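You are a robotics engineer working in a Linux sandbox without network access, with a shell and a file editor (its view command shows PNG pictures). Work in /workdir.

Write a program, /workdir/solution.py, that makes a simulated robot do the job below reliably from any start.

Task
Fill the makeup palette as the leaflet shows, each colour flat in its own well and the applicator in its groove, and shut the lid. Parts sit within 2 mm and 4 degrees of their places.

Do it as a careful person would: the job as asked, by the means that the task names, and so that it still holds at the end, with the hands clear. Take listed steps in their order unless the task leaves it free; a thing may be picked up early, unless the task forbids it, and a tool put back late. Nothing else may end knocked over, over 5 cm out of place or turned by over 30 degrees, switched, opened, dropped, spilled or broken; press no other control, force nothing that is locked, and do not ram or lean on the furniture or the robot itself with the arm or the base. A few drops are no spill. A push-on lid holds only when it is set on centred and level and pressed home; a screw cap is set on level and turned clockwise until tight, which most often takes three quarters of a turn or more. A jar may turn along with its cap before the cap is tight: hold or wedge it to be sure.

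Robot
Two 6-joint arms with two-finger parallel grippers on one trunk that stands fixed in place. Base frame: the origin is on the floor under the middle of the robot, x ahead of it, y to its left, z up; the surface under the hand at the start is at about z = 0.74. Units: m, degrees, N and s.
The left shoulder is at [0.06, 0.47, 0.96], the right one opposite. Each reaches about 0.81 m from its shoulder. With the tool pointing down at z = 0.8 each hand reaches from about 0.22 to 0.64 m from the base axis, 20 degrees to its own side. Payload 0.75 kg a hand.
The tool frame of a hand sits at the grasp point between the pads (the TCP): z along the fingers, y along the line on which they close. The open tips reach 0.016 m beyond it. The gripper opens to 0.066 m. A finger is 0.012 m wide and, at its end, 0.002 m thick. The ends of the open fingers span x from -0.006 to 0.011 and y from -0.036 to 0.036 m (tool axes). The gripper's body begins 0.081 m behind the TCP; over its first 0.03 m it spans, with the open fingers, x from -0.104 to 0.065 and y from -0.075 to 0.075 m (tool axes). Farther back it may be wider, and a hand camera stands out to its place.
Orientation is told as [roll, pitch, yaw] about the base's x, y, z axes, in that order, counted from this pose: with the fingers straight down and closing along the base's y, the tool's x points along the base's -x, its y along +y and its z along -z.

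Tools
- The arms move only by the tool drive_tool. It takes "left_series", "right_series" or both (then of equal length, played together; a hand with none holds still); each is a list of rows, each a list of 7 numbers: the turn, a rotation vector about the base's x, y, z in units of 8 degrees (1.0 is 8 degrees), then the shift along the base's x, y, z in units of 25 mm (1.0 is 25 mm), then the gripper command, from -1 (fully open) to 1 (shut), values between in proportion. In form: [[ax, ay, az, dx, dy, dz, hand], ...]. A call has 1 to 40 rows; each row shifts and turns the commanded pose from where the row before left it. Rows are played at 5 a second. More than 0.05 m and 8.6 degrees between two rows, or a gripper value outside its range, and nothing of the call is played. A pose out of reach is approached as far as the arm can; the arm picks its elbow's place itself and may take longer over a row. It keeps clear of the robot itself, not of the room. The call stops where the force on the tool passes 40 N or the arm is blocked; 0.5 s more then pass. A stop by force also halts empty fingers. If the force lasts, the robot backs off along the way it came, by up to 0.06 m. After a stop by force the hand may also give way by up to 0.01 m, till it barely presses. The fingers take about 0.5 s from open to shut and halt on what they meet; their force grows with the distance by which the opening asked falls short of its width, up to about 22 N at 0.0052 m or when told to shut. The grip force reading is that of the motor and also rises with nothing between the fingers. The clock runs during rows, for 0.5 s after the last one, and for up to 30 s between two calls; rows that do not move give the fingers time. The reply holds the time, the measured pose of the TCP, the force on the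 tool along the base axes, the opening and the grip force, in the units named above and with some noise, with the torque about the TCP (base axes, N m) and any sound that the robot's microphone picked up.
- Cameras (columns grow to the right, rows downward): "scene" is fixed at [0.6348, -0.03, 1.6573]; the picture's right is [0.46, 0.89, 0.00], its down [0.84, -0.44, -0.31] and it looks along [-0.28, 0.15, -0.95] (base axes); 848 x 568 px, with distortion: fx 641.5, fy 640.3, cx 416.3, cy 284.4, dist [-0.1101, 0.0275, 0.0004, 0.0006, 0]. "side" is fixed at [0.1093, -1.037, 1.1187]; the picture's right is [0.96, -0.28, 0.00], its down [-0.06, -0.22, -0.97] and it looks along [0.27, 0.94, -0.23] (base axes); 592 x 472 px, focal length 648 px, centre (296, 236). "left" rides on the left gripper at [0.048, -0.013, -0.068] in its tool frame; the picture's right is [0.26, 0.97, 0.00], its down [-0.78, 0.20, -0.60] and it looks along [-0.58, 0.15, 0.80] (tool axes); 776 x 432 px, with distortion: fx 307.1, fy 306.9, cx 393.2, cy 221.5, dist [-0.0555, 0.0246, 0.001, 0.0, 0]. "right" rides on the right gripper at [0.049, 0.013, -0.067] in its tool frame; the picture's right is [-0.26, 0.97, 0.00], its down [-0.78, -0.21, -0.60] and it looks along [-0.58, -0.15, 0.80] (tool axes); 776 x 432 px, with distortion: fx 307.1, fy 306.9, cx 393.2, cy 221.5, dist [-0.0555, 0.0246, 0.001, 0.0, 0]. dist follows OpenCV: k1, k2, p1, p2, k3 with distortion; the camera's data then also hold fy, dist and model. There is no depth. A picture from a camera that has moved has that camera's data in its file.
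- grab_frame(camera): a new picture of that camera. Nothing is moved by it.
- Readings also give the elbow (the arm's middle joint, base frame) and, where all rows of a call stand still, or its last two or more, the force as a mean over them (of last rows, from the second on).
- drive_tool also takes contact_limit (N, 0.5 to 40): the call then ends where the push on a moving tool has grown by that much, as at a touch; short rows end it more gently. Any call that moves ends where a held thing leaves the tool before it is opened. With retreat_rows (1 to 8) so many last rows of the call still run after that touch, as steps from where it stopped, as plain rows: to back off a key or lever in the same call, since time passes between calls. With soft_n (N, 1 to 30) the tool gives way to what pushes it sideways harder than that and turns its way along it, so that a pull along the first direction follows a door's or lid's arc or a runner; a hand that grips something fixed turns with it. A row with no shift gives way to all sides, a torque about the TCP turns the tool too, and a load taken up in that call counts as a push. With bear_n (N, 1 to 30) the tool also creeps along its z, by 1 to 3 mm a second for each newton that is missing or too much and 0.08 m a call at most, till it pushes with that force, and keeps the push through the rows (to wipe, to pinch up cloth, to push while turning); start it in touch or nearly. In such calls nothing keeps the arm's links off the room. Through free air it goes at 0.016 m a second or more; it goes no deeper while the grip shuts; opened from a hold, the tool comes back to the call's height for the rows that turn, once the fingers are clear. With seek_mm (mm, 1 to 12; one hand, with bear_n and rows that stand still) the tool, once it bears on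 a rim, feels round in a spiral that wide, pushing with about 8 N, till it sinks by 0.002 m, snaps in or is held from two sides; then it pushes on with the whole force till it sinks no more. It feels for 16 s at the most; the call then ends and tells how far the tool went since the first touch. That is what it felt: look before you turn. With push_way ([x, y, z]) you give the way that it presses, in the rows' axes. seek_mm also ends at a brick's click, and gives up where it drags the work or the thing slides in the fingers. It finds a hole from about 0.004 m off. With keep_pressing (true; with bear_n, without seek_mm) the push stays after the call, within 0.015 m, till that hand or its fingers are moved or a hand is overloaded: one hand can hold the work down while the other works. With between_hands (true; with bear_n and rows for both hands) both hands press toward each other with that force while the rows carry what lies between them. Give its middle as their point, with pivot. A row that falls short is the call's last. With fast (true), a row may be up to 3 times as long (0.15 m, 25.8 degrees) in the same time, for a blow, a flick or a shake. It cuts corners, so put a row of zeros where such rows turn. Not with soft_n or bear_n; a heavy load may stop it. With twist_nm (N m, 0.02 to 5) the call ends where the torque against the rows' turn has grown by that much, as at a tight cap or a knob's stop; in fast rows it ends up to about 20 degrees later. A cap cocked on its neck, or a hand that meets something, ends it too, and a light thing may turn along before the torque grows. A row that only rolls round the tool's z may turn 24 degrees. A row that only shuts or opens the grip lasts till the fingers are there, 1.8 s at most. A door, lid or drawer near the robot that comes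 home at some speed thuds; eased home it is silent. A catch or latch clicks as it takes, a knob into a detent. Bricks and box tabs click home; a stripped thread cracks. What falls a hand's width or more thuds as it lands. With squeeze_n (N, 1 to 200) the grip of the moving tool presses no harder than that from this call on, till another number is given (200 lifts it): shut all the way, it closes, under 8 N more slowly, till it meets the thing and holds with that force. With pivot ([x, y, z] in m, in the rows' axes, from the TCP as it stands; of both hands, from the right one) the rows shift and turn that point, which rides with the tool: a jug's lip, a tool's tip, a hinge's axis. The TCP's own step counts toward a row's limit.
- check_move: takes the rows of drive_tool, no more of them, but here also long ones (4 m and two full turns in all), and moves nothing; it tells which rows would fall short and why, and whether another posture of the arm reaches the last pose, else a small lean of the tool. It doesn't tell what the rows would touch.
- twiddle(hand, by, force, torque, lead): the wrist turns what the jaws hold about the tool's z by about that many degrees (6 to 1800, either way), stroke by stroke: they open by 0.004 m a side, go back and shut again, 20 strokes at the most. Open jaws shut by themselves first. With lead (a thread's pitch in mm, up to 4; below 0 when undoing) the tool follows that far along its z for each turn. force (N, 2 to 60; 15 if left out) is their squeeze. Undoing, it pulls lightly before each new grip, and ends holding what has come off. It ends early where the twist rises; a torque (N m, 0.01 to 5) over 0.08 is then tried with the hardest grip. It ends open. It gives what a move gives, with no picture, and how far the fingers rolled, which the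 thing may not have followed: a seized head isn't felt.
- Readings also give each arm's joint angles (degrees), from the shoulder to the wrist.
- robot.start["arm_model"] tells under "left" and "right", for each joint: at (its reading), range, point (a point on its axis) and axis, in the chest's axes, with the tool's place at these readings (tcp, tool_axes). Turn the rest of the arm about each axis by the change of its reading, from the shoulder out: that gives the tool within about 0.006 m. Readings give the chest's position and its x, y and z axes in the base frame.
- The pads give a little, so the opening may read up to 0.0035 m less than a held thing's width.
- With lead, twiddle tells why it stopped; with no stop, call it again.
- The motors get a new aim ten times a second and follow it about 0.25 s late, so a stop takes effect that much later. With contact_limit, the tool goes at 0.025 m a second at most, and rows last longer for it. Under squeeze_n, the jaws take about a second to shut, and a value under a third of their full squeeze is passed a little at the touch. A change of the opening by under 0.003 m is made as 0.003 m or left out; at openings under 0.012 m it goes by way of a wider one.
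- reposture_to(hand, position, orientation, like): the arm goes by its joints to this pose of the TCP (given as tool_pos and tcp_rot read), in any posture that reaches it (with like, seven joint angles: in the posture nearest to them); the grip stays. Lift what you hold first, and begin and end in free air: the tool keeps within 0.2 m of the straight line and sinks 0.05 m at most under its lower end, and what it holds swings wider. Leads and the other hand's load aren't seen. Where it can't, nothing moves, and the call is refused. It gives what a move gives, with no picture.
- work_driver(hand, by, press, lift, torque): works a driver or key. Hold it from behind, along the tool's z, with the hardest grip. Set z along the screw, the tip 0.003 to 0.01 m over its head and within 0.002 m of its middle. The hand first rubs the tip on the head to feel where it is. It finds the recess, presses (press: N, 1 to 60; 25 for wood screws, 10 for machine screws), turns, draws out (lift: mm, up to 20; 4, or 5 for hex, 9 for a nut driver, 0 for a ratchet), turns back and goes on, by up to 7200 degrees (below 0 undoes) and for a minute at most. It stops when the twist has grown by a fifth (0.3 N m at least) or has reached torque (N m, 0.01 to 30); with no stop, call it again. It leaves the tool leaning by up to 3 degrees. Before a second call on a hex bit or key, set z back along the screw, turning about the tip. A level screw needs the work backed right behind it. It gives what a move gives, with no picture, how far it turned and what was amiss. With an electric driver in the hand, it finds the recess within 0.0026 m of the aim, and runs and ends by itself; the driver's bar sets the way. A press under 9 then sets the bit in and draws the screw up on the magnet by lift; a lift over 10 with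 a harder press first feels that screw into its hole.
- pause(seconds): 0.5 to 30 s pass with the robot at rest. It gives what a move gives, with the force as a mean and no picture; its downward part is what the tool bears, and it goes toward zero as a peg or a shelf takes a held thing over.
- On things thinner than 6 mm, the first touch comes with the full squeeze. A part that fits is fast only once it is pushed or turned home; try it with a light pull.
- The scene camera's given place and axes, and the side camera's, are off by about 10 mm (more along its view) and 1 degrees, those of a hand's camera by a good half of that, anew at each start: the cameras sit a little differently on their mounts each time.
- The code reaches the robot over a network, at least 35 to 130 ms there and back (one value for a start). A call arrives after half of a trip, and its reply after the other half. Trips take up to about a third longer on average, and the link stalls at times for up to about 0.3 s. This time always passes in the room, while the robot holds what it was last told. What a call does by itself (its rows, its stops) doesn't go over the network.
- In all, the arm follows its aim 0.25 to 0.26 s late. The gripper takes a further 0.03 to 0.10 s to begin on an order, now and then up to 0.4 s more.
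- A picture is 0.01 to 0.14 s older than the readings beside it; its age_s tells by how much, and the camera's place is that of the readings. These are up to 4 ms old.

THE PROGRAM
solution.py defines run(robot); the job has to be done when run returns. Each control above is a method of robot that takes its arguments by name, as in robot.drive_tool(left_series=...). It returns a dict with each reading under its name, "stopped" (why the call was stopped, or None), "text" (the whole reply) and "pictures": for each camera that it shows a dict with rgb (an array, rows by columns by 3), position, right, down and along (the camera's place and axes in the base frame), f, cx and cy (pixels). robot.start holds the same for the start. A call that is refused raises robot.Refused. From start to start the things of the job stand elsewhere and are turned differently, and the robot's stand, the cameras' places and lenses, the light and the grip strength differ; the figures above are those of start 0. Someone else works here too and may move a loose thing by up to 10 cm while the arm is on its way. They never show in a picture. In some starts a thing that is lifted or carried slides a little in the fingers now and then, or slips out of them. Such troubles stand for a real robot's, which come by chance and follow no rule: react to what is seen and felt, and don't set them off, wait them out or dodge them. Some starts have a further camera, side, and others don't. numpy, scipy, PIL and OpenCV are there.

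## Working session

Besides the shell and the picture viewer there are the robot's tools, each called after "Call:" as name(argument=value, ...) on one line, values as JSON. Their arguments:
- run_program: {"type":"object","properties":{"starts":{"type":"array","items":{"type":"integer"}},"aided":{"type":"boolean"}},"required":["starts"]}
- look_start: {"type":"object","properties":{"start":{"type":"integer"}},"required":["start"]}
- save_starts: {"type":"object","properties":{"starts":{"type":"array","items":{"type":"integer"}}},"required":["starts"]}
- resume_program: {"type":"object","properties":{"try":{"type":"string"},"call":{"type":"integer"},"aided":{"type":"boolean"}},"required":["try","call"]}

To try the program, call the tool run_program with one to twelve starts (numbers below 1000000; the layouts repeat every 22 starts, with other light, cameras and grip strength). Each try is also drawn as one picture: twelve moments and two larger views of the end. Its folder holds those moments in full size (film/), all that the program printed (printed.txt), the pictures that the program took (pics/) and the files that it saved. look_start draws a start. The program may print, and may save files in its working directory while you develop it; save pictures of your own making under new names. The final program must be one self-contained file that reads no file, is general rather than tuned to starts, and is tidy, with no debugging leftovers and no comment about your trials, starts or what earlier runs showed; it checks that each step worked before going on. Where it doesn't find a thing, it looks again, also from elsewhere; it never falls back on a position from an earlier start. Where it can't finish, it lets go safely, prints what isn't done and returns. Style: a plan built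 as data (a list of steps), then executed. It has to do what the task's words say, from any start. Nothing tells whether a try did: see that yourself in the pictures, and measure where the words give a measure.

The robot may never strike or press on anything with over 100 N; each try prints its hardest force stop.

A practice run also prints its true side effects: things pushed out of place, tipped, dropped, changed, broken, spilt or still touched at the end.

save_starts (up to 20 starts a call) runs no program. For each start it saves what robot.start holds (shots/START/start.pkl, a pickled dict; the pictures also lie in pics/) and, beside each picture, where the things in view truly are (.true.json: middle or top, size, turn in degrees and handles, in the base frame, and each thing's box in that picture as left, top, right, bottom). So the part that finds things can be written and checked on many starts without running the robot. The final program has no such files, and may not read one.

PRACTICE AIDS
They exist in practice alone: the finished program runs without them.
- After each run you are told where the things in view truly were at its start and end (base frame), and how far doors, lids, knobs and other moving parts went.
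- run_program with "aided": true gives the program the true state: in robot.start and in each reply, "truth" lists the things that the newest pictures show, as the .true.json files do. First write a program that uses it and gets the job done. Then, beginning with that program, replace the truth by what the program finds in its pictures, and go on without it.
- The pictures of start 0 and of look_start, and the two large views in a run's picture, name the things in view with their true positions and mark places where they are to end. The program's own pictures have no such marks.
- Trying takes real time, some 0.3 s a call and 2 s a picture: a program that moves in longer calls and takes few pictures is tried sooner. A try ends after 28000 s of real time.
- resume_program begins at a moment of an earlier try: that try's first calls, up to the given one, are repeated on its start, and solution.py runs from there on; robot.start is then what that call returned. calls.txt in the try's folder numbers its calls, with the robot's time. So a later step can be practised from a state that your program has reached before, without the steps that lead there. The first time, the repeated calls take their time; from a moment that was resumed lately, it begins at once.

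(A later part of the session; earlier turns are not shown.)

```bash
cd /workdir && cat src/c_vision.py
```

```text
# ---------------------------------------------------------------- pictures

# The colour rises toward the left of the tangent; the echo leads to a second such step close by.
Edges = namedtuple("Edges", "points tangents colours echoes")
Fit = namedtuple("Fit", "pose support count information")

SHADE = np.array([-0.55, 0.045, -0.075])       # what a hand's shadow adds to a tint
DARKER, BLUER = -unit(np.ones(3)), unit(np.array([0.1, -0.3, 0.95]))

# Steps of colour at the rims of pale faces that hold against wood and glare, too.
PALE_STEPS = {"white": (6, 2.5, 14), "highlighter": (0, 10, 0), "blusher": (5, -10, 5), BACK: (-2, 1, 10)}


def edges(points, tangents, colour, echo=0.0):
    return Edges(points, *(np.broadcast_to(field, points.shape) for field in (tangents, colour, echo)))


def joined(pieces):
    return Edges(*map(np.vstack, zip(*pieces)))


def sample(image, pixels):
    flat = pixels.reshape(-1, pixels.shape[-2], 2).astype(np.float32)
    pieces = [cv2.remap(image, flat[i:i + 30000], None, cv2.INTER_LINEAR) for i in range(0, len(flat), 30000)]
    return np.concatenate(pieces).reshape(pixels.shape[:-1] + image.shape[2:])


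def tint(rgb):
    """Brightness, redness and blueness on a log scale."""
    logs = np.log(np.maximum(rgb, 0) + 8)
    return np.stack([logs.mean(-1), logs[..., 0] - logs[..., 1], logs[..., 2] - logs[..., 1]], -1)


def stated_pose(picture):
    u, _, v = np.linalg.svd(np.array([picture["right"], picture["down"], picture["along"]], float).T)
    return pose(1000 * np.asarray(picture["position"]), u @ v)


class View:
    """A picture with its camera's pose and a mask of the pixels that nothing known hides."""

    def __init__(self, picture, camera_pose, gain=np.ones(3)):
        self.pose, self.gain = camera_pose, gain
        self.rgb = cv2.GaussianBlur(np.asarray(picture["rgb"], np.float32), (0, 0), 0.7) * np.float32(gain)
        self.focal = np.array([picture["f"], picture.get("fy", picture["f"])], float)
        self.centre = np.array([picture["cx"], picture["cy"]], float)
        self.distortion = np.array(picture.get("dist", np.zeros(5)), float)
        self.free = np.pad(np.ones(np.subtract(self.rgb.shape[:2], 6), np.float32), 3)

    def project(self, frame, points):
        seen = carry(inv(self.pose) @ frame, points)
        x, y = np.moveaxis(seen[..., :2] / np.maximum(seen[..., 2:], 1), -1, 0)
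        k1, k2, p1, p2, k3 = self.distortion
        r = np.minimum(x * x + y * y, 2.5)
        scale = 1 + r * (k1 + r * (k2 + r * k3))
        shear = np.where(r < 2.5, 2 * (p1 * y + p2 * x), 0)
        return np.stack([x * (scale + shear) + p2 * r, y * (scale + shear) + p1 * r], -1) * self.focal + self.centre

    def eye(self, frame):
        return carry(inv(frame), self.pose[:3, 3])

    def hiding(self, frame, hulls, margin=4):
        """The same view with the outlines of these convex bodies masked."""
        view = copy.copy(self)
        view.free = self.free.copy()
        for hull in hulls:
            corners = cv2.convexHull(np.clip(self.project(frame, hull), -9000, 9000).round().astype(np.int32))
            cv2.fillConvexPoly(view.free, corners, 0)
            cv2.polylines(view.free, [corners], True, 0, 2 * margin)
        return view

    def colour_at(self, frame, points):
        pixels = self.project(frame, points)[None]
        shown = sample(self.free, pixels)[0] > 0.99
        return np.median(sample(self.rgb, pixels)[0][shown], 0) if shown.sum() >= 4 else None

    def from_above(self, centre, half, cell):
        """The picture laid onto the level plane through centre: colours, mask and each cell's place."""
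        steps = np.arange(-half, half + cell / 2, cell)
        places = (grid(steps, steps, [0]) + centre).reshape(len(steps), len(steps), 3)
        pixels = self.project(np.eye(4), places)
        return sample(self.rgb, pixels), sample(self.free, pixels), places

    def across(self, frame, model):
        """Where the edges fall in the picture, and their normals there."""
        pixels = self.project(frame, model.points)
        along = unit(self.project(frame, model.points + 0.1 * model.tangents) - pixels)
        return pixels, np.c_[along[:, 1], -along[:, 0]]

    def find_edges(self, frame, model, reach):
        """Looks across each edge for its step of colour: pixels, normals, strengths, and which are in sight."""
        pixels, normals = self.across(frame, model)
        offsets = np.arange(-reach - 1, reach + 1.1, 0.5)
        lines = pixels[:, None] + offsets[:, None] * normals[:, None]
        echoes = lines + (self.project(frame, model.points + model.echoes) - pixels)[:, None]
        colours, free = (sample(self.rgb, lines) + sample(self.rgb, echoes)) / 2, sample(self.free, lines)
        levels = (colours * model.colours[:, None]).sum(2)
        steps = (levels[:, 2:] - levels[:, :-2]) / (norm(colours, axis=2).max(1)[:, None] + 20)
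        steps, offsets = steps * (free[:, 1:-1] > 0.99), offsets[1:-1]
        is_peak = steps[:, 1:-1] >= np.maximum(steps[:, :-2], steps[:, 2:])
        best = (is_peak * (steps * np.exp(-0.5 * (offsets / reach) ** 2))[:, 1:-1]).argmax(1) + 1
        before, peak, after = (steps[np.arange(len(best)), best + i] for i in (-1, 0, 1))
        in_sight = free[:, abs(np.arange(free.shape[1]) - free.shape[1] // 2) <= 4].min(1) > 0.99
        clear = in_sight & (peak >= np.maximum(before, after)) & (peak > 0.012)
        offset = offsets[best] + clear * 0.25 * (after - before) / np.maximum(2 * peak - before - after, 1e-9)
        return pixels + offset[:, None] * normals, normals, clear * np.clip(peak / 0.04, 0, 1), in_sight


def fit_edges(views, start, spread, reaches=(6, 3, 3), pivot=(0, 0, 0), tolerance=1.2):
    """Moves a frame, by about spread at most, till its edges match the pictures.

    views maps each View to a function that gives the edges to be seen from an eye point."""
    step, stiffness = np.zeros(6), np.diag(1 / np.square(spread))
    for reach in reaches:
        frame = start @ nudge(step, pivot)
        models = [model(view.eye(frame)) for view, model in views.items()]
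        found = [view.find_edges(frame, seen, reach) for view, seen in zip(views, models)]
        hits, normals, strength, in_sight = map(np.concatenate, zip(*found))

        def misses(guess):
            moved = start @ nudge(guess, pivot)
            pixels = np.vstack([view.project(moved, seen.points) for view, seen in zip(views, models)])
            return np.where(in_sight, ((pixels - hits) * normals).sum(1), 0)

        slopes = jacobian(misses, step)
        for _ in range(5):
            miss = misses(step)
            weighted = slopes.T * (2 * strength / (1 + (5 * miss / reach) ** 2))
            step = step - np.linalg.solve(weighted @ slopes + stiffness, weighted @ miss + stiffness @ step)
    matched = int(np.sum((strength > 0) & (abs(misses(step)) < tolerance)))
    return Fit(start @ nudge(step, pivot), matched / max(in_sight.sum(), 1), matched, weighted @ slopes)


def likely_poses(view, frames, model, shifts, blur, count):
    """Tries every frame at every shift and returns the few, well apart, at which the edges agree best."""
    logs = cv2.GaussianBlur(np.log(view.rgb + 10), (0, 0), blur)
    slopes = [cv2.Sobel(logs, -1, *axis) * view.free[..., None] * (blur / 8) for axis in ((1, 0), (0, 1))]
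    scores = []
    for frame in frames:
        seen = model(view.eye(frame))
        seen = Edges(*(field[::1 + len(field) // 200] for field in seen))
        normals, pixels = view.across(frame, seen)[1], view.project(frame, seen.points + shifts[:, None])
        rise = sum((sample(slope, pixels) * seen.colours).sum(2) * normals[:, i] for i, slope in enumerate(slopes))
        scores.append(np.tanh(rise / 0.08).sum(1))
    scores, chosen = np.array(scores), []
    for _ in range(count):
        i, j = np.unravel_index(scores.argmax(), scores.shape)
        chosen.append(frames[i] @ pose(shifts[j]))
        alike = [abs(wrap(yaw_of(frame) - yaw_of(frames[i]))) < 10 for frame in frames]
        scores[np.ix_(alike, norm(shifts - shifts[j], axis=1) < 7)] = -np.inf
    return chosen


# ---------------------------------------------------------------- what the fingers, parts and palette look like

def finger_edges(width, _eye):
    """The outline of both fingertips as the hand's camera sees it, in the tool frame."""
    lines = [((13.6, 12.8, -10.5), (8.3, 1.7, 15.5), 12), ((9.1, 0, 15.5), (-1.5, 0, 15.5), 8),
             ((-1.5, 0, 15.5), (-14.3, 3.45, -20.5), 16)]
    pieces = []
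    for side in (1, -1):
        for start, end, count in lines:
            points = np.linspace(start, end, count + 4)[2:-2] + (0, width / 2, 0)
            pieces.append(edges(points * (1, side, 1), unit(np.subtract(end, start)) * (side, 1, side), DARKER))
    return joined(pieces)


def finger_hulls(width):
    blade = [(9.1, 0, 15.5), (8.3, 2, 15.5), (-1.5, 0, 15.5), (-1.5, 2, 15.5),
             (21, 5, -40), (20, 25.5, -40), (-21, 5.3, -40), (-21, 25.5, -40)]
    knuckle = [rot_y(angle)[:, 0] * 24.5 + (-2, y, -46) for angle in range(0, 360, 20) for y in (8, 33)]
    plate = grid((-10, 10), (8, 38), (-50, -75))
    return [(np.array(hull) + (0, width / 2, 0)) * (1, side, 1) for hull in (blade, knuckle, plate) for side in (1, -1)]


def left_of(normals):
    return np.cross(UP, normals)


def part_edges(part, eye, sunk=False):
    if part.half == STICK:
        return applicator_edges(eye, sunk)
    level = part.colour.mean()
    rim = np.interp(level, (170, 240, 255), (RIM_WIDTH, 0.55, 0.05))      # light colours merge with the bright rim
    step = PALE_STEPS.get(part.name, part.colour - level + 0.05 * (level - 150))
    points, normals = part.outline(-rim, 2.0)
    return edges(points - POWDER_DEPTH * UP, left_of(normals), unit(np.array(step)))


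def silhouette(middle, half, radius, eye, count):
    """Points and tangents round a box with rounded edges as it is seen from eye."""
    toward = unit(eye - middle)
    aside = unit(np.cross(toward, (1, 0, 0)))
    angles = np.radians(np.arange(7.5, 375, 15))[:, None]
    normals = np.cos(angles) * aside + np.sin(angles) * np.cross(toward, aside)
    corners = middle + np.sign(normals) * np.subtract(half, radius) + radius * normals
    way = np.r_[0, np.cumsum(norm(np.diff(corners, axis=0), axis=1))]
    marks = np.linspace(0, way[-1], count, endpoint=False)
    points, ahead = (np.stack([np.interp(marks + on, way, axis) for axis in corners.T], 1) for on in (0, 0.05))
    return points, unit(ahead - points)


def applicator_edges(eye, sunk):
    """The white tips and the black handle, without joints and shaded undersides. Sunk, the handle has no outline."""
    tip, handle, pieces = ((8, 4, 4), 3.8, -DARKER), ((34, 3.4, 3.4), 1.5, DARKER), []
    for middle, (half, radius, colour) in ((-42, tip), (42, tip), (0, handle))[:2 if sunk else 3]:
        points, tangents = silhouette((middle, 0, -4), half, radius, eye, 30)
        lit = np.cross(tangents, unit(eye - points))[:, 2] > -0.3
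        used = lit & (abs(abs(points[:, 0]) - 34) > 3)
        pieces.append(edges(points[used], tangents[used], colour))
    return joined(pieces)


def palette_edges(parts, eye):
    """The palette's rim, its empty wells and the parts that lie in the others."""
    points, normals = outline(PALETTE_HALF, spacing=4, corner=8)
    plain = (normals[:, 1] < 0.5) | (abs(abs(points[:, 0]) - HINGE_X) > 16)
    plain &= (unit(points - eye) * normals).sum(1) > -0.05      # a side that faces the eye shows no clear edge
    pieces = [edges(points[plain] - 0.3 * UP, left_of(normals[plain]), BLUER)]
    for part in parts:
        if part.seated is not None:
            seen = part_edges(part, carry(inv(part.seated), eye), sunk=True)
            pieces.append(edges(carry(part.seated, seen.points), seen.tangents @ part.seated[:3, :3].T, seen.colours))
            continue
        points, normals = part.outline(WELL_PLAY + CHAMFER)
        points = carry(part.well, points)
        facing = (unit(points - eye) * normals).sum(1)
        far, near = facing > 0.15, facing < -0.3        # on the far side the wall shows below the chamfer
        pieces.append(edges(points[far], left_of(normals[far]), DARKER, -CHAMFER * (normals[far] + UP)))
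        pieces.append(edges(points[near] - 0.3 * normals[near], left_of(normals[near]), DARKER))
    return joined(pieces)


# ---------------------------------------------------------------- finding things

def colour_distance(rgb, colour, may_be_shaded=False):
    wanted = tint(colour)
    change, slack = tint(rgb) - wanted, 0.09 + 0.2 * norm(wanted[..., 1:], axis=-1, keepdims=True)
    if may_be_shaded:
        change = change - SHADE * np.clip(change[..., :1] / SHADE[0], 0, 1)
    return norm(change / np.where([True, False, False], 0.4, slack), axis=-1)


def peaks(scores, places, count, spacing):
    """The indices of the highest scores, of which no two lie closer than the spacing."""
    scores, chosen = scores.copy(), []
    for _ in range(count):
        index = np.unravel_index(scores.argmax(), scores.shape)
        chosen.append((index, scores[index]))
        scores[..., norm(places - places[index[-2:]], axis=2) < spacing] = -np.inf
    return chosen


def part_guesses(view, part, centre, radius, count=5, cell=1.5):
    """Level poses within radius of centre at which a patch has the part's colour and shape."""
    rgb, free, places = view.from_above(centre, radius + part.half[0] + 6, cell)
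    ground = np.float32(cv2.medianBlur(np.uint8(np.clip(rgb, 0, 255)), 37))
    stands_out = np.clip(colour_distance(rgb, ground) / 0.6 - 0.3, 0, 1) * free

    def likeness(colour):
        return np.float32(np.exp(-0.25 * colour_distance(rgb, colour) ** 2) * stands_out)

    def patch(yaw, half, at=0.0):
        steps = cell * np.arange(-(part.half[0] + 6) // cell, (part.half[0] + 6) // cell + 1.5)
        x, y, _ = abs(grid(steps, steps, [0]) @ rot_z(yaw) - (at, 0, 0)).T
        beyond = np.hypot(x, y) - half[0] if half == ROUND else np.maximum(x - half[0], y - half[1])
        inside, around = beyond < -1, (beyond > 1) & (beyond < 5)
        return np.float32(inside / inside.sum() - around / around.sum()).reshape(len(steps), -1)

    washed_out = np.minimum(1.25 * part.colour, 255)
    body = np.maximum(likeness(part.colour), likeness(washed_out))
    yaws = range(0, 180, {ROUND: 180, STICK: 4}.get(part.half, 10))
    if part.half == STICK:
        tips = likeness(np.array([225.0, 222, 215]))
        scores = [np.minimum(*(cv2.filter2D(tips, -1, patch(yaw, (7.5, 4), end)) for end in (-42.5, 42.5)))
                  + cv2.filter2D(body, -1, patch(yaw, (35, 4))) for yaw in yaws]
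    else:
        scores = [cv2.filter2D(body, -1, patch(yaw, part.half)) for yaw in yaws]
    scores = np.where(norm(places - centre, axis=2) <= radius, np.array(scores), 0)
    return [pose(places[index[1:]], rot_z(yaws[index[0]]))
            for index, score in peaks(scores, places, count, 12) if score > 0.12]


def has_colour(view, part, frame, *unlike):
    """Whether the face at this pose is more like the part than like its rivals or these further colours."""
    seen = view.colour_at(frame, grid(*(np.linspace(-0.6 * half, 0.6 * half, 7) for half in part.half), [0]))
    if seen is None:
        return False
    own, *others = colour_distance(seen, np.array([part.colour, *part.rivals, *unlike]), may_be_shaded=True)
    return own < min([2.3, *others])


def near_guesses(view, part, expected):
    """The expected pose, and poses around it at which the edges or the colour suggest the part."""
    shifts = grid(*[np.arange(-12, 13, 1.5)] * 2, [0])
    return [expected, *likely_poses(view, [expected], partial(part_edges, part), shifts, 1.5, 2),
            *part_guesses(view, part, expected[:3, 3], 18, 1, 1.0)]


def part_finds(view, part, guesses):
    """The poses, fitted from these guesses, at which the view shows the part; the clearest first."""
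    fit = partial(fit_edges, {view: partial(part_edges, part)})
    sharp = 0.7 if part.name == "black" else 1.0       # the shadow of a pan looks much like the black one
    fits = []
    for guess in guesses:
        if norm((view.pose - guess)[:3, 3]) > 400:
            fits.append(fit(guess, (5, 5, 0.1, 0.1, 0.1, 8), (3, 2)))
            continue
        for reaches in ((10, 6, 3, 3), (3, 2, 2)):
            flat, leaning = (fit(guess, (15, 15, 12, lean, lean, 8), reaches, tolerance=sharp) for lean in (0.3, 10))
            fits.append(leaning if flat.support < 0.85 and leaning.support > flat.support + 0.12 else flat)
            ray, rise = (view.pose - fits[-1].pose)[:3, 3], (fits[-1].pose - guess)[2, 3]
            if rise < 4:
                break
            guess = pose(-rise * ray / ray[2]) @ fits[-1].pose      # a dark gap round it may have made it look nearer
    fits = [fit for fit in fits if TABLE + 2 < fit.pose[2, 3] < RAIL_LEVEL + PART_HEIGHT + 2 and shows(view, part, fit)]
    return [fit.pose for fit in sorted(fits, key=lambda fit: -fit.count)]


def shows(view, part, fit):
    whole = len(part_edges(part, view.eye(fit.pose)).points)
    needed = 0.63 if part.half == STICK else 0.75       # one of its tips may lie in the hand's shadow
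    return fit.support > needed and fit.count > 0.4 * whole and has_colour(view, part, fit.pose)


def palette_guesses(view, parts, centre, radius):
    """Poses of the palette, turned any way, on the most rose-coloured areas within radius of centre."""
    rgb, free, places = view.from_above(centre, radius, 4.0)
    _, red, blue = np.moveaxis(tint(rgb), -1, 0)
    usable = (free > 0.99) & (rgb.max(2) > 0.6 * np.median(rgb.max(2)[free > 0.99]))
    rose = np.float32(np.clip(red + blue - np.median((red + blue)[usable]), 0, 0.25) * usable)
    shifts = grid(*[np.arange(-36, 37, 4)] * 2, [0])
    cell = norm(view.pose[:3, 3] - centre) / view.focal[0]
    for index, _ in peaks(cv2.GaussianBlur(rose, (0, 0), 11), places, 5, 70):
        frames = [pose(places[index], rot_z(yaw)) for yaw in range(0, 360, 5)]
        yield likely_poses(view, frames, partial(palette_edges, parts), shifts, 2.2 / cell, 4)


def smoothed(mask, *steps):
    """The mask without specks and holes: a step under 0 removes, one over 0 fills, what is narrower than its size."""
    for size in steps:
        operation = cv2.MORPH_CLOSE if size > 0 else cv2.MORPH_OPEN
        mask = cv2.morphologyEx(np.uint8(mask), operation, np.ones((abs(size), abs(size))))
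    return mask > 0


class Table:
    """The table from above: how far each place is from the nearest board or edge, and where the leaflet stands."""

    CELL, HALF = 4.0, 400.0

    def __init__(self, view, palette, last_row):
        self.last_row = last_row        # the leaflet stands behind the last row of parts
        area = np.array([*WORK_MIDDLE, TABLE]), self.HALF, self.CELL
        rgb, free, places = view.from_above(*area)
        bright, red, blue = np.moveaxis(tint(cv2.GaussianBlur(rgb, (0, 0), 0.7)), -1, 0)
        shown, behind = free > 0.99, places[..., 0] > last_row + 35
        yellow = red - blue > np.percentile((red - blue)[shown & behind], 85) - 0.23
        lit = np.median(bright[shown & yellow & ~behind])
        own = off_palette(palette, places) < 14
        bare = own | shown & (yellow & (bright > lit - 0.9) | ~behind & (bright > lit + 0.1))
        lid = grid((-PALETTE_HALF[0], PALETTE_HALF[0]), (0, -LID_LENGTH), [0])
        under_lid = view.hiding(lid_frame(palette, LID_OPEN), [lid], margin=14).from_above(*area)[1] < free
        bare |= under_lid & smoothed(bare, -7, 7)       # the clear lid's edge and catch are not on the table
        self.gaps = self.CELL * cv2.distanceTransform(cv2.medianBlur(np.uint8(bare), 3), cv2.DIST_L2, 5)
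        paper = smoothed(shown & behind & ~yellow & ~own, -3, 9, -15)
        foot = np.where(paper, places[..., 0], 2000).min(0)
        self.marks, self.foot = places[0, :, 1], cv2.erode(foot[None], np.ones((1, 13)))[0]

    def gap(self, points):
        cells = (np.asarray(points)[:, :2] - WORK_MIDDLE + self.HALF) / self.CELL
        return sample(self.gaps, cells[None, :, ::-1]).min()

    def before_leaflet(self, points):
        """How far the points are in front of the leaflet, which leans back."""
        return (np.interp(points[:, 1], self.marks, self.foot) + 0.3 * (points[:, 2] - TABLE) - points[:, 0]).min()
```

```bash
cd /workdir && cat src/d_arm.py; cat final.py; cat dev/ed.py
```

```text
# ---------------------------------------------------------------- the arms

SHOULDER = np.array([60.0, 470.0, 960.0])
UPPER_ARM, FOREARM, HAND, BEND = 305.94, 300.0, 199.7, 11.31
JOINT_LOW, JOINT_HIGH = np.array([-160, -90, 25, -160, 16, -172]), np.array([160, 69.5, 165, 160, 122, 172])
JOINT_SPARE = np.array([2, 3, 12, 2, 2, 2])       # kept free at work, for pressing and for sane force readings
FRICTION_BAND = np.array([0.27, 0.8, 0.5, 0.2, 0.2, 0.2])      # the lead that a joint needs before it moves
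STIFFNESS = 1600.0      # of the three upper joints, in N mm per degree
POINTING_DOWN = np.diag([-1.0, 1, -1])
TIP = np.array([3.8, 0, 15.5])
FULL_OPENING = 66.0


class Mishap(Exception):
    """A step didn't work out, but may be tried again."""


class Arm:
    """One arm. Joint angles are those that the motors read; tool poses are the true ones, as far as known."""

    def __init__(self, robot, name, both):
        self.robot, self.name, self.both, self.reading = robot, name, both, robot.start
        self.side = 1 if name == "right" else -1
        self.shoulder = SHOULDER * (1, -self.side, 1)
        self.errors = np.zeros(15)      # the shoulder's shift and turn, the joints' offsets, the camera's turn
        self.stated_mount = inv(self.read_pose()) @ stated_pose(robot.start["pictures"][name])
        self.mount, self.mismatches = self.stated_mount, []
        self.command, self.grip, self.clicked = None, -1.0, False
        self.offset, self.way, self.stuck = np.zeros(6), np.zeros(6), np.zeros(6, bool)

    def wrist_turn(self, joints):
        twist, pitch, roll = joints[3:]
        return rot_z(self.side * twist) @ rot_y(pitch) @ rot_z(self.side * roll)

    def forward(self, joints):
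        base, shoulder, elbow = joints[:3]
        upper = rot_z(self.side * base) @ rot_y(shoulder + BEND)
        fore = upper @ rot_y(elbow - BEND)
        hand = fore @ self.wrist_turn(joints)
        return pose(self.shoulder + UPPER_ARM * upper[:, 2] + FOREARM * fore[:, 2] + HAND * hand[:, 2], hand)

    def upper_joints(self, point, place):
        """The three upper joints that bring a point, given from the elbow in the forearm's axes, to the place."""
        x, y, z = place - self.shoulder
        out, lower = np.sqrt(max(x * x + y * y - point[1] ** 2, 1)), np.hypot(point[0], point[2])
        span = np.clip(np.hypot(out, z), abs(UPPER_ARM - lower) + 1, UPPER_ARM + lower - 0.01)
        base = np.arctan2(y, x) - np.arctan2(point[1], out)
        shoulder = np.arctan2(out, z) - np.arccos((UPPER_ARM ** 2 + span ** 2 - lower ** 2) / (2 * UPPER_ARM * span))
        elbow = np.arccos((span ** 2 - UPPER_ARM ** 2 - lower ** 2) / (2 * UPPER_ARM * lower))
        return np.degrees([self.side * base, shoulder, elbow - np.arctan2(point[0], point[2])]) + (0, -BEND, BEND)

    def inverse(self, tool):
        base, shoulder, elbow = self.upper_joints(FOREARM * UP, tool[:3, 3] - HAND * tool[:3, 2])
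        hand = (rot_z(self.side * base) @ rot_y(shoulder + elbow)).T @ tool[:3, :3]
        twist, pitch, roll = np.degrees([np.arctan2(hand[1, 2], hand[0, 2]), np.arccos(np.clip(hand[2, 2], -1, 1)),
                                         np.arctan2(hand[2, 1], -hand[2, 0])])
        return np.array([base, shoulder, elbow, self.side * twist, pitch, self.side * roll])

    def tool_at(self, joints, errors=None):
        errors = self.errors if errors is None else errors
        return nudge(errors[:6], self.shoulder) @ self.forward(joints + errors[6:12])

    def camera_at(self, joints, errors=None):
        errors = self.errors if errors is None else errors
        return self.tool_at(joints, errors) @ nudge(np.r_[0, 0, 0, errors[12:]], TIP) @ self.mount

    def joints_for(self, tool):
        return self.inverse(inv(nudge(self.errors[:6], self.shoulder)) @ tool) - self.errors[6:12]

    def tip_at(self, joints):
        return carry(self.tool_at(joints), TIP)

    def height_of(self, point):
        return carry(self.tool, point)[2]

    def moved_to(self, joints, place):
        """The same wrist angles, with the upper joints turned so that the fingertips come to the place."""
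        tip = FOREARM * UP + self.wrist_turn(joints + self.errors[6:12]) @ (TIP + HAND * UP)
        upper = self.upper_joints(tip, carry(inv(nudge(self.errors[:6], self.shoulder)), place))
        return np.r_[upper - self.errors[6:9], joints[3:]]

    def raised(self, joints, level, shift=(0, 0, 0)):
        """The joints that shift the fingertips and lift them to the level, if they are lower."""
        return self.moved_to(joints, np.maximum(self.tip_at(joints) + shift, (-np.inf, -np.inf, level)))

    def read_pose(self):
        turn = Rotation.from_euler("xyz", self.reading[self.name + "_tcp_rot"], degrees=True).as_matrix()
        return pose(1000 * np.asarray(self.reading[self.name + "_tool_pos"]), turn @ POINTING_DOWN)

    def joints_in(self, picture):
        """The joints at the moment of a picture. On average, the camera's stated place agrees with the readings."""
        tool = stated_pose(picture) @ inv(self.stated_mount)
        self.mismatches.append(step_of(inv(tool) @ self.read_pose()))
        return self.inverse(tool @ nudge(np.median(self.mismatches, 0)))

    @property
    def joints(self):
        return self.inverse(self.read_pose())

    @property
    def tool(self):
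        return self.tool_at(self.joints)

    @property
    def width(self):
        return 1000 * self.reading[self.name + "_width"]

    def holding(self, joints):
        """The command under which the soft joints come to rest at these angles."""
        return joints + self.offset - (0, 0.15 + 1.35 * np.sin(np.radians(joints[1] + BEND)), 0.6, 0, 0, 0)

    def anchor(self):
        """Rows are steps from the commanded pose, which no reading tells: this sets it, if it isn't known."""
        if self.command is not None:
            return
        self.offset, self.way = np.zeros(6), np.zeros(6)
        self.command = self.forward(self.holding(self.joints))
        angles = Rotation.from_matrix(self.command[:3, :3] @ POINTING_DOWN).as_euler("xyz", degrees=True)
        with suppress(self.robot.Refused):
            self.reading = self.robot.reposture_to(hand=self.name, position=list(self.command[:3, 3] / 1000),
                                                   orientation=list(angles),
                                                   like=list(self.reading[self.name + "_joint angles"]))

    def play(self, rows):
        for first in range(0, len(rows), 40):
            self.reading = self.robot.drive_tool(**{self.name + "_series": rows[first:first + 40]})
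            self.clicked |= "click" in str(self.reading.get("heard"))
            if self.reading["stopped"]:
                for arm in self.both:
                    arm.command = None
                raise Mishap(f"the {self.name} arm was stopped: {self.reading['stopped']}")

    def rows_to(self, joints):
        goal = self.forward(joints)
        turn, shift = turn_of(goal[:3, :3] @ self.command[:3, :3].T), goal[:3, 3] - self.command[:3, 3]
        count = int(max(norm(turn) / 8.3, norm(shift) / 48)) + 1
        self.command = goal
        return [[*(turn / 8 / count), *(shift / 25 / count), self.grip]] * count

    def line(self, first, last, stride=24, bulge=0.0):
        """Joint angles that lead from the first to the last, slower toward both ends.

        The fingertips go straight, but for a bulge along the base's x."""
        start, way = self.tip_at(first), self.tip_at(last) - self.tip_at(first)
        size = max(np.hypot(norm(way), 2.5 * bulge) / stride, abs(last - first).max() / 6)
        shares = 0.5 - 0.5 * np.cos(np.linspace(0, np.pi, int(1.6 * size + 2 * size ** 0.5 + 1.9))[1:])
        places = start + np.outer(shares, way) + np.outer(np.sin(np.pi * shares), (bulge, 0, 0))
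        return [self.moved_to(first + share * (last - first), place) for share, place in zip(shares, places)]

    def can_follow(self, path):
        low, high = np.minimum(JOINT_LOW, self.joints - 1), np.maximum(JOINT_HIGH, self.joints + 1)
        return all(np.all((low <= joints) & (joints <= high)) for joints in path)

    def follow(self, path):
        """Goes through these joint angles, each joint's command leading by its friction."""
        self.anchor()
        rows, previous = [], self.joints
        for joints in path:
            self.way = np.where(abs(joints - previous) > 0.02, np.sign(joints - previous), self.way)
            rows += self.rows_to(self.holding(joints) + self.way * FRICTION_BAND)
            previous = joints
        self.play(rows + self.rest(1))
        short = step_of(inv(self.tool) @ self.tool_at(previous))
        if norm(short[:3]) > 25 or norm(short[3:]) > 6:
            self.command = None
            raise Mishap(f"the {self.name} arm fell short")
        dbg('arrived', self.name, self.tip_at(self.joints) - self.tip_at(previous), 'offset', self.offset, level=2)
        bent = np.sin(np.radians(previous[4])) ** 2       # in a straight wrist, twist and roll stand in for each other
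        self.offset = np.clip(self.offset + 0.6 * (previous - self.joints) * (1, 1, 1, bent, 1, bent), -1.5, 1.5)

    def go_straight(self, goal, stride=24):
        path = self.line(self.joints, self.joints_for(goal), stride)
        if not self.can_follow(path):
            raise Mishap(f"the {self.name} arm can't go straight there")
        self.follow(path)

    def rise_to(self, level):
        """Lifts the fingertips straight up to the level, if they are lower."""
        if self.tip_at(self.joints)[2] < level - 3:
            self.follow(self.line(self.joints, self.raised(self.joints, level), 7))

    def slopes(self, point):
        """How a point on the tool moves with each of the three upper joints."""
        joints = self.joints
        return jacobian(lambda upper: carry(self.tool_at(np.r_[upper, joints[3:]]), point), joints[:3])

    def creep(self, point, step, lead=0.9):
        """A small step of a point on the tool, made with the three upper joints, which slip less than the wrist.

        No joint's command leads by more than so many degrees beyond its friction, which bounds the force."""
        self.anchor()
        start, slopes = self.joints, self.slopes(point)
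        change = np.linalg.solve(slopes, step)
        if step[2] <= 0 and change[1] < 0:      # turning the shoulder back would shake the whole arm
            change = np.insert(np.linalg.solve(slopes[:2, ::2], step[:2]), 1, 0)
        change = np.r_[change * (abs(change) * norm(slopes, axis=0) > 0.3), 0, 0, 0]
        way = np.where(change == 0, self.way, np.sign(change))
        push = np.maximum(0.65 * abs(change), 0.1 * (self.stuck & (way == self.way))) * np.sign(change)
        aim = self.inverse(self.command) + push + 0.75 * (way - self.way) * FRICTION_BAND
        aim = np.clip(aim, self.holding(start) - FRICTION_BAND - lead, self.holding(start) + FRICTION_BAND + lead)
        self.play(self.rows_to(aim) + self.rest(2))
        self.way, self.stuck = way, (change != 0) & (abs(self.joints - start) < 0.03)

    def relax(self):
        """Takes all lead off the command, so that friction holds the arm where it is."""
        self.way = np.zeros(6)
        self.play(self.rows_to(self.holding(self.joints)) + self.rest(1))

    def sink(self, point, goal, tolerance, gate):
        """Lowers a point on the tool to the goal, or till it rests on something, and returns what is still missing.

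        It passes the height gate over the goal only while within tolerance sideways, then lets itself be guided."""
        previous, idle = np.inf, 0
        for _ in range(40):
            missing = goal - carry(self.tool, point)
            aside, height = norm(missing[:2]), -missing[2]
            dbg('sink', missing, None if self.command is None else self.inverse(self.command) - self.holding(self.joints), level=2)
            may_drop = aside < tolerance or height > gate + 1.5
            idle, previous = (idle + may_drop) * (abs(height - previous) < 0.25), height
            if height < -0.8 or (height < 0.5 and aside < 1.5 * tolerance) or idle > 5:
                break
            drop = np.clip(height, 0, max(1.3, 0.5 * (height - gate))) if may_drop else 0
            self.creep(point, np.r_[missing[:2] * (aside > tolerance or height > gate), -drop])
        return missing

    def press(self, point, level):
        """Pushes a point on the tool lightly down toward the level."""
        for _ in range(4):
            height = self.height_of(point) - level
            dbg('press', round(height, 2), None if self.command is None else self.inverse(self.command) - self.holding(self.joints), level=2)
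            if height > 0.6:
                self.creep(point, (0, 0, -min(height + 1, 4)), lead=1.3)

    def rock(self, point):
        """Bears down with 2 N while leaning with 3 N to all sides in turn, so that a caught edge slides free."""
        slopes, rows = self.slopes(point), []
        for turn in range(8):
            side = rot_z(135 * turn)[:, 0]
            base, _, elbow = np.sign(np.linalg.solve(slopes, side - UP))
            lead = np.degrees(slopes.T @ (3 * side - 2 * UP)) / STIFFNESS + FRICTION_BAND[:3] * (base, 1, elbow)
            rows += self.rows_to(self.holding(self.joints) + np.r_[lead, 0, 0, (-1) ** (turn // 2)]) + self.rest(2)
        self.play(rows)

    def rest(self, count):
        return [[0, 0, 0, 0, 0, 0, self.grip]] * count

    def open_to(self, width):
        self.grip = float(np.clip(1 - 2 * width / FULL_OPENING, -1, 1))
        self.play(self.rest(4))
import glob,re
src=''.join(open(f).read() for f in sorted(glob.glob('src/[a-z]_*.py')))
out=''.join(l for l in src.splitlines(True) if not l.lstrip().startswith('dbg('))
assert 'dbg' not in out and 'ROBOT' not in out and '_tb' not in out
open('solution.py','w').write(out); compile(out,'solution.py','exec')
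print(len(out.splitlines()),'lines; over 120:',sum(len(l)>120 for l in out.splitlines()),'max',max(map(len,out.splitlines())))
def sub(f,a,b):
    f='/workdir/src/'+{'a':'a_geometry','b':'b_things','c':'c_vision','d':'d_arm','e':'e_sight','f':'f_routes','g':'g_job'}[f]+'.py'
    s=open(f).read(); assert s.count(a)==1,(f,s.count(a),a); open(f,'w').write(s.replace(a,b))
def between(f,a,b,new):
    f='/workdir/src/'+{'a':'a_geometry','b':'b_things','c':'c_vision','d':'d_arm','e':'e_sight','f':'f_routes','g':'g_job'}[f]+'.py'
    s=open(f).read(); assert s.count(a)==1,(f,s.count(a),a); i=s.index(a); j=len(s) if b is None else s.index(b,i+1); open(f,'w').write(s[:i]+new+s[j:])
```

```bash
cd /workdir && grep -n "fell short" runs/030_start114/debug.txt | head; n=$(grep -n "fell short" runs/030_start114/debug.txt | head -1 | cut -d: -f1); sed -n "$((n-30)),$((n+25))p" runs/030_start114/debug.txt | cut -c1-260; cat dev/off.py
```

```text
1317:[1047] MISHAP Mishap('the right arm fell short')
  [1022] palette fit 1.0 173
  [1022] palette 1.0 173 [-0.19  0.2   0.09  0.06  0.18 -0.01]
[1022] lie black 1.0 76 [-0.4   0.43 -0.22  0.35  0.11  0.  ] highest -0.1
[1022] TRUTH black eyeshadow pan [-0.64  0.11  3.  ] tilt 0 yaw 76.0 palette [0.482, -0.124, 0.748] -171.0
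  [1022] route -0.45 0.0 0.0 0.0 0.0
  [1024] arrived right [ 0.64 -0.64  1.61] offset [ 0.33  0.15 -0.17  0.03  0.14  0.25]
  [1025] palette fit 0.98 458
[1025] scene palette 0.98 [-0.71  0.47 -0.43  0.11 -0.13  0.18]
[1025] grasp highlighter right [ 1. 34. 95.] [  1.  34. 180.] 4.2 [310. -80. 748.]
  [1025] route -0.74 0.0 0.0 0.0 0.0
  [1026] arrived right [ 2.48 -0.4   0.3 ] offset [ 0.52 -0.22  0.26 -0.04 -0.33  0.55]
  [1028] part highlighter 1.0 found [-0.45  0.52  0.46] lean 0.1 z 764.0
  [1029] arrived right [-2.18  0.45 -0.26] offset [ 0.54 -0.27  0.45 -0.02 -0.24  0.55]
  [1030] part highlighter 0.92 found [ 0.14 -0.13  0.34] lean 0.1 z 764.0
  [1031] sink [ 3.33 -0.75 -9.09] [ 0.16  0.64  0.29  0.14 -0.13 -0.23]
  [1032] sink [-0.53 -0.94 -8.39] [-0.23  0.71 -0.23 -0.06 -0.25 -0.05]
  [1033] sink [-0.85 -0.4  -6.42] [-0.22  0.73 -0.27 -0.24 -0.07  0.2 ]
  [1034] sink [-1.4   0.25 -5.55] [-0.29  0.75  0.05  0.32 -0.14 -0.44]
  [1035] sink [ 2.16  1.01 -2.43] [ 0.17  0.63  0.52  0.48 -0.19 -0.37]
  [1036] sink [-1.22  0.05 -4.2 ] [ 0.27  0.7   0.03  0.32 -0.35 -0.29]
  [1037] sink [ 0.3  -0.31 -3.05] [ 0.24  0.74  0.55  0.04 -0.22 -0.26]
  [1038] sink [-1.08 -0.67 -2.84] [-0.22  0.67  0.14  0.2  -0.4  -0.26]
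  [1039] sink [ 1.28 -0.06 -0.78] [-0.26  0.66  0.6   0.19 -0.23 -0.23]
  [1040] sink [-0.16 -0.07 -1.05] [-0.24  0.7   0.02  0.19 -0.22 -0.39]
  [1041] sink [-0.36 -0.07 -1.15] [-0.24  0.81  0.01  0.21 -0.24 -0.42]
  [1042] sink [-1.06  0.02 -0.05] [-0.22  0.7   0.14  0.19 -0.22 -0.36]
[1044] grip [-1.06  0.02 -0.05] now [-1.08 -0.19 -1.04] width 24.6
  [1045] arrived right [ 1.92 -0.11  2.23] offset [ 0.41 -0.07  0.09 -0.01  0.05  0.45]
  [1045] route -0.6 40.0 110.0 1.0 -160.0
[1046] TEXT ["right hand out of reach, approached as far as the arm can: row 29 (row 29: the arm would meet the robot's body; short by 0.011 m and 4.0 degrees)", "right joints allow a turn about the tool's z of: [120.0, -220.0]"]
[1047] MISHAP Mishap('the right arm fell short')
  [1047] route -0.05 0.0 0.0 0.0 -100.0
  [1049] arrived right [ 2.23  0.34 -0.72] offset [0. 0. 0. 0. 0. 0.]
  [1050] arrived right [-0.66 -0.95 -1.72] offset [-0.05 -0.16  0.26  0.05  0.08 -0.04]
  [1050] sink [  0.67   0.96 -11.28] [-0.21  0.76  0.39  0.03 -0.09  0.01]
  [1051] sink [-0.96  0.7  -9.09] [ 0.26  0.73 -0.04  0.22 -0.34 -0.07]
  [1052] sink [-1.51  0.89 -8.86] [ 0.35  1.12 -0.2   0.19 -0.1   0.12]
  [1053] sink [-0.33  0.99 -5.62] [ 0.45  0.99 -0.21  0.15 -0.09  0.14]
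  [1054] sink [-0.12  0.46 -4.75] [ 0.52  1.05 -0.31 -0.03 -0.06  0.24]
  [1055] sink [-0.12  0.12 -2.61] [ 0.39  0.81  0.02  0.53 -0.19 -0.11]
  [1056] sink [ 0.1  -0.36 -1.92] [ 0.32  0.83  0.01  0.53 -0.2  -0.14]
  [1057] sink [ 0.1  -0.46 -1.92] [ 0.3   0.98 -0.05  0.52 -0.19 -0.14]
  [1058] sink [ 0.1  -0.54 -1.11] [ 0.25  1.05 -0.14  0.57 -0.06 -0.18]
  [1059] sink [ 0.25 -1.53  1.  ] [ 0.25  0.71 -0.07  0.17 -0.17 -0.09]
  [1059] press 1.0 [ 0.25  0.71 -0.07  0.17 -0.17 -0.09]
  [1060] press 0.92 [ 0.24  0.92 -0.21 -0.05 -0.09  0.07]
  [1061] press 0.83 [ 0.24  1.05 -0.2  -0.14 -0.16  0.12]
  [1062] press 0.83 [ 0.23  1.16 -0.07  0.04 -0.38  0.18]
[1064] set down [1.15 2.54 0.1 ]
  [1066] arrived right [ 1.7  -0.44  1.88] offset [ 0.03 -0.22  0.09 -0.05  0.25  0.08]
  [1066] route -0.5 0.0 0.0 0.0 0.0
  [1067] arrived right [-1.77 -1.81 -1.72] offset [ 0.06 -0.17  0.33  0.09  0.08 -0.08]
  [1068] palette fit 0.99 459
[1068] scene palette 0.99 [-18.39 -10.15  -0.41   0.1   -0.15   5.03]
[1068] grasp highlighter right [ 1. 26. 95.] [  1.  26. 120.] 5.1 [ 290. -160.  748.]
  [1068] route -0.21 0.0 0.0 0.0 0.0
"""offline state from the pictures of a run without log"""
import pickle,types,glob,json,numpy as np
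from PIL import Image
src=''.join(open(f).read() for f in sorted(glob.glob('/workdir/src/[a-z]_*.py'))); exec(src)
VERB=0
def dbg(*a,level=1):
    if level<=VERB: print(*a)
np.set_printoptions(suppress=True,precision=2,linewidth=200,legacy='1.25')
def pic(run,n,cam='*'):
    f=glob.glob(f'/workdir/runs/{run}/pics/{n:03d}_{cam}.png')[0]; p=json.load(open(f[:-3]+'json')); p['rgb']=np.array(Image.open(f).convert('RGB')); return p
class Rob:
    def __init__(s,run):
        s.run=run; s.start=pickle.load(open('/workdir/shots/0/start.pkl','rb')); s.start['pictures']['scene']=pic(run,0,'scene'); s.n=7
    def grab_frame(s,camera): return {'pictures':{camera:pic(s.run,s.n)}}
def job_of(run,n,palette=None):
    r=Rob(run); job=Job(r); job.park=lambda *a:None; r.n=7; job.sight.palette_is_sure=True; job.survey()
    if palette is not None: job.sight.palette=pose((palette[0],palette[1],754),rot_z(palette[2]))@pose((0,-2,0))
    job.sight.palette_is_sure=True; r.n=n; job.survey(register=True); job.sight.palette_is_sure=True
    return job,r
```

```bash
cd /workdir && grep -h "route" runs/030_start1*/debug.txt | cut -c1-120 | awk '{$1="";print}' | sort | uniq -c | sort -rn | head -30; ls runs/029_start114 runs/029_start114/film | head -40; cat runs/029_start114/printed.txt
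```

```text
     72  route -2.21 0.0 0.0 0.0 0.0
     11  route -2.28 0.0 0.0 0.0 0.0
     10  route -2.15 0.0 0.0 0.0 0.0
      6  route -2.34 0.0 0.0 0.0 0.0
      5  route -2.33 0.0 0.0 0.0 0.0
      5  route -2.2 0.0 0.0 0.0 0.0
      5  route -0.91 0.0 0.0 0.0 -50.0
      4  route -2.27 0.0 0.0 0.0 0.0
      4  route -2.25 0.0 0.0 0.0 0.0
      4  route -2.22 0.0 0.0 0.0 0.0
      4  route -2.14 0.0 0.0 0.0 0.0
      3  route -2.32 0.0 0.0 0.0 0.0
      3  route -2.3 0.0 0.0 0.0 0.0
      3  route -2.23 0.0 0.0 0.0 0.0
      3  route -2.16 0.0 0.0 0.0 0.0
      3  route -2.12 0.0 0.0 0.0 0.0
      3  route -2.1 0.0 0.0 0.0 0.0
      3  route -2.05 0.0 0.0 0.0 0.0
      3  route -1.95 0.0 0.0 0.0 0.0
      3  route -1.45 0.0 0.0 0.0 0.0
      3  route -0.73 0.0 0.0 0.0 0.0
      3  route -0.18 0.0 0.0 0.0 0.0
      2  route -3.45 0.0 0.0 0.0 0.0
      2  route -2.87 0.0 0.0 0.0 0.0
      2  route -2.82 0.0 0.0 0.0 0.0
      2  route -2.68 0.0 0.0 0.0 0.0
      2  route -2.57 0.0 0.0 0.0 0.0
      2  route -2.5 0.0 0.0 0.0 0.0
      2  route -2.47 0.0 0.0 0.0 0.0
      2  route -2.43 0.0 0.0 0.0 0.0
runs/029_start114:
calls.txt
film
film.png
pics
printed.txt
solution.py

runs/029_start114/film:
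00_0s.png
01_139s.png
02_547s.png
03_992s.png
04_1663s.png
05_2206s.png
06_2578s.png
07_2740s.png
08_3017s.png
09_3218s.png
10_3428s.png
11_3546s.png
put in the highlighter: the right arm fell short
put in the highlighter: the right arm fell short
put in the highlighter: the palette is not where it was
put in the blusher: the right arm was stopped: stopped in row 33 (right hand): the held thing left the tool; the commanded pose is now the measured one
put in the blusher: the overturned pan is not where it was
put in the blusher: the overturned pan is not where it was
put in the blusher: the overturned pan is not where it was
put in the blusher: the overturned pan is not where it was
put in the blusher: the blusher is nowhere to be seen
put in the blusher: the overturned pan is not where it was
put in the blusher: the overturned pan is not where it was
check that every part lies in its place: the overturned pan is not where it was
check that every part lies in its place: the overturned pan is not where it was
check that every part lies in its place: the blusher is nowhere to be seen
check that every part lies in its place: the overturned pan is not where it was
check that every part lies in its place: the overturned pan is not where it was
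check that every part lies in its place: the blusher is nowhere to be seen
check that every part lies in its place: the overturned pan is not where it was
check that every part lies in its place: the overturned pan is not where it was
Not done: the blusher is not in its place; the applicator is not in its place; the lid is not shut
```

```bash
cd /workdir && cat dev/state.py dev/replay.py | head -80; ls runs/030_start114 | head; sed -n 1044,1050p runs/030_start114/calls.txt | cut -c1-300; cat build.sh; ls dev
```

```text
import pickle,types,glob,numpy as np
from PIL import Image
src=''.join(open(f).read() for f in sorted(glob.glob('/workdir/src/[a-z]_*.py'))); exec(src)
def dbg(*a,level=1): pass
np.set_printoptions(suppress=True,precision=1,linewidth=200,legacy='1.25')
def state(n):
    d=pickle.load(open(f'/workdir/tmp/st_{n}.pkl','rb')); run=sorted(glob.glob(f'/workdir/runs/*_start{n}'))[-1]
    L=pickle.load(open(run+'/log.pkl','rb')); r=types.SimpleNamespace(start=L[0][2])
    job=Job(r)
    for a,e,rd in zip(job.arms,d['errors'],d['reading']): a.errors=e; a.reading=rd
    for p,q in zip(job.parts,d['poses']): p.pose=q
    job.sight.palette=d['palette']; job.sight.palette_is_sure=True
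    t=Table.__new__(Table); t.__dict__=d['table']; job.sight.table=t
    job.survey=lambda *a,**k:None
    return job
"""replay(run, upto): re-runs a try's own solution.py against its logged replies; returns its globals (JOB) when call `upto` has been answered."""
import pickle,glob,os,re,numpy as np
from PIL import Image
class Stop(BaseException): pass
class Fake:
    class Refused(Exception): pass
    def __init__(s,run,upto):
        s.L=pickle.load(open(run+'/log.pkl','rb')); s.i=0; s.upto=upto; s.run=run
        s.files=[f for f in sorted(glob.glob(run+'/pics/*.png'),key=lambda f:int(os.path.basename(f).split('_')[0])) if not os.path.basename(f).startswith('000_')]
        s.grabs=[i for i,e in enumerate(s.L) if e[0]=='grab_frame']
        s.start=s.L[0][2]
        for c,p in s.start['pictures'].items(): p['rgb']=np.array(Image.open(f'{run}/pics/000_{c}.png').convert('RGB'))
    def picture(s,i):
        p=dict(list(s.L[i][2]['pictures'].values())[0]); p['rgb']=np.array(Image.open(s.files[s.grabs.index(i)]).convert('RGB')); return p
    def __getattr__(s,n):
        def g(**k):
            if s.i>=s.upto or s.i+1>=len(s.L): raise Stop
            s.i+=1; m,_,d=s.L[s.i]; assert m==n,(s.i,m,n)
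            d=dict(d); d.setdefault('text','')
            if n=='grab_frame': d['pictures']={k['camera']:s.picture(s.i)}
            return d
        return g
def replay(run,upto=10**9,verbose=0):
    src=open(run+'/solution.py').read(); src=src[:src.index('import pickle as _pickle')]
    G={'__name__':'sol'}; exec(compile(src,'sol','exec'),G)
    G['dbg']=lambda *a,level=1: print(f'[{R.i}]',*a) if level<=verbose else None
    import traceback,types; G['_tb']=traceback; G['ROBOT']=types.SimpleNamespace(truth={}); G['print']=lambda *a:None
    init=G['Job'].__init__
    def keep(self,r): init(self,r); G['JOB']=self
    G['Job'].__init__=keep
    R=Fake(run,upto); G['R']=R
    try: G['run'](R)
    except Stop: pass
    except Exception as e: print('raised',repr(e))
    return G
calls.txt
debug.txt
film
film.png
log.pkl
pics
printed.txt
solution.py
states.pkl
1044 2048.7 s drive_tool
1045 2051.3 s drive_tool
1046 2058.9 s drive_tool
1047 2064.7 s drive_tool
1048 2065.6 s reposture_to
1049 2072.2 s drive_tool
1050 2073.9 s drive_tool
cat src/[a-z]_*.py dev/hook.py ${1:+dev/$1.py} > solution.py && python3 -m py_compile solution.py && echo built
a1.py
a2.py
a3.py
a4.py
a5.py
a6.py
a7.py
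a8.py
a9.py
arr.py
b1.py
b2.py
b3.py
base.py
c1.py
cache.py
colstat.py
drop.py
ds.py
e1.py
e10.py
e2.py
e3.py
e4.py
e5.py
e6.py
e7.py
e8.py
e9.py
ed.py
endcheck.py
f1.py
f2.py
f3.py
f4.py
f5.py
fin.py
flip.py
g1.py
g2.py
g3.py
geo.py
h1.py
harvest.py
harvest2.py
hl1.py
hl2.py
hook.py
ins.py
k1.py
k2.py
k3.sh
k3_tail.py
kin.py
lead.py
lib.py
lk.py
m2.py
m3.py
mk.py
mont.py
moves.py
off.py
ov.py
ovs.py
pic.py
pp.py
rel.py
rel.sh
rel2.py
replay.py
state.py
t1.py
t2.py
t3.py
t4.py
t5.py
t6.py
t7.py
t8.py
t9.py
tr.py
u1.py
u2.py
u3.py
u4.py
u5.py
u6.py
u7.py
u8.py
u9.py
unused.py
v0.py
w1.py
w2.py
w3.py
w4.py
w5.py
w6.py
w7.py
w8.py
x1.py
y1.py
y2.py
y3.py
y4.py
y5.py
y6.py
y7.py
z1.py
z2.py
```

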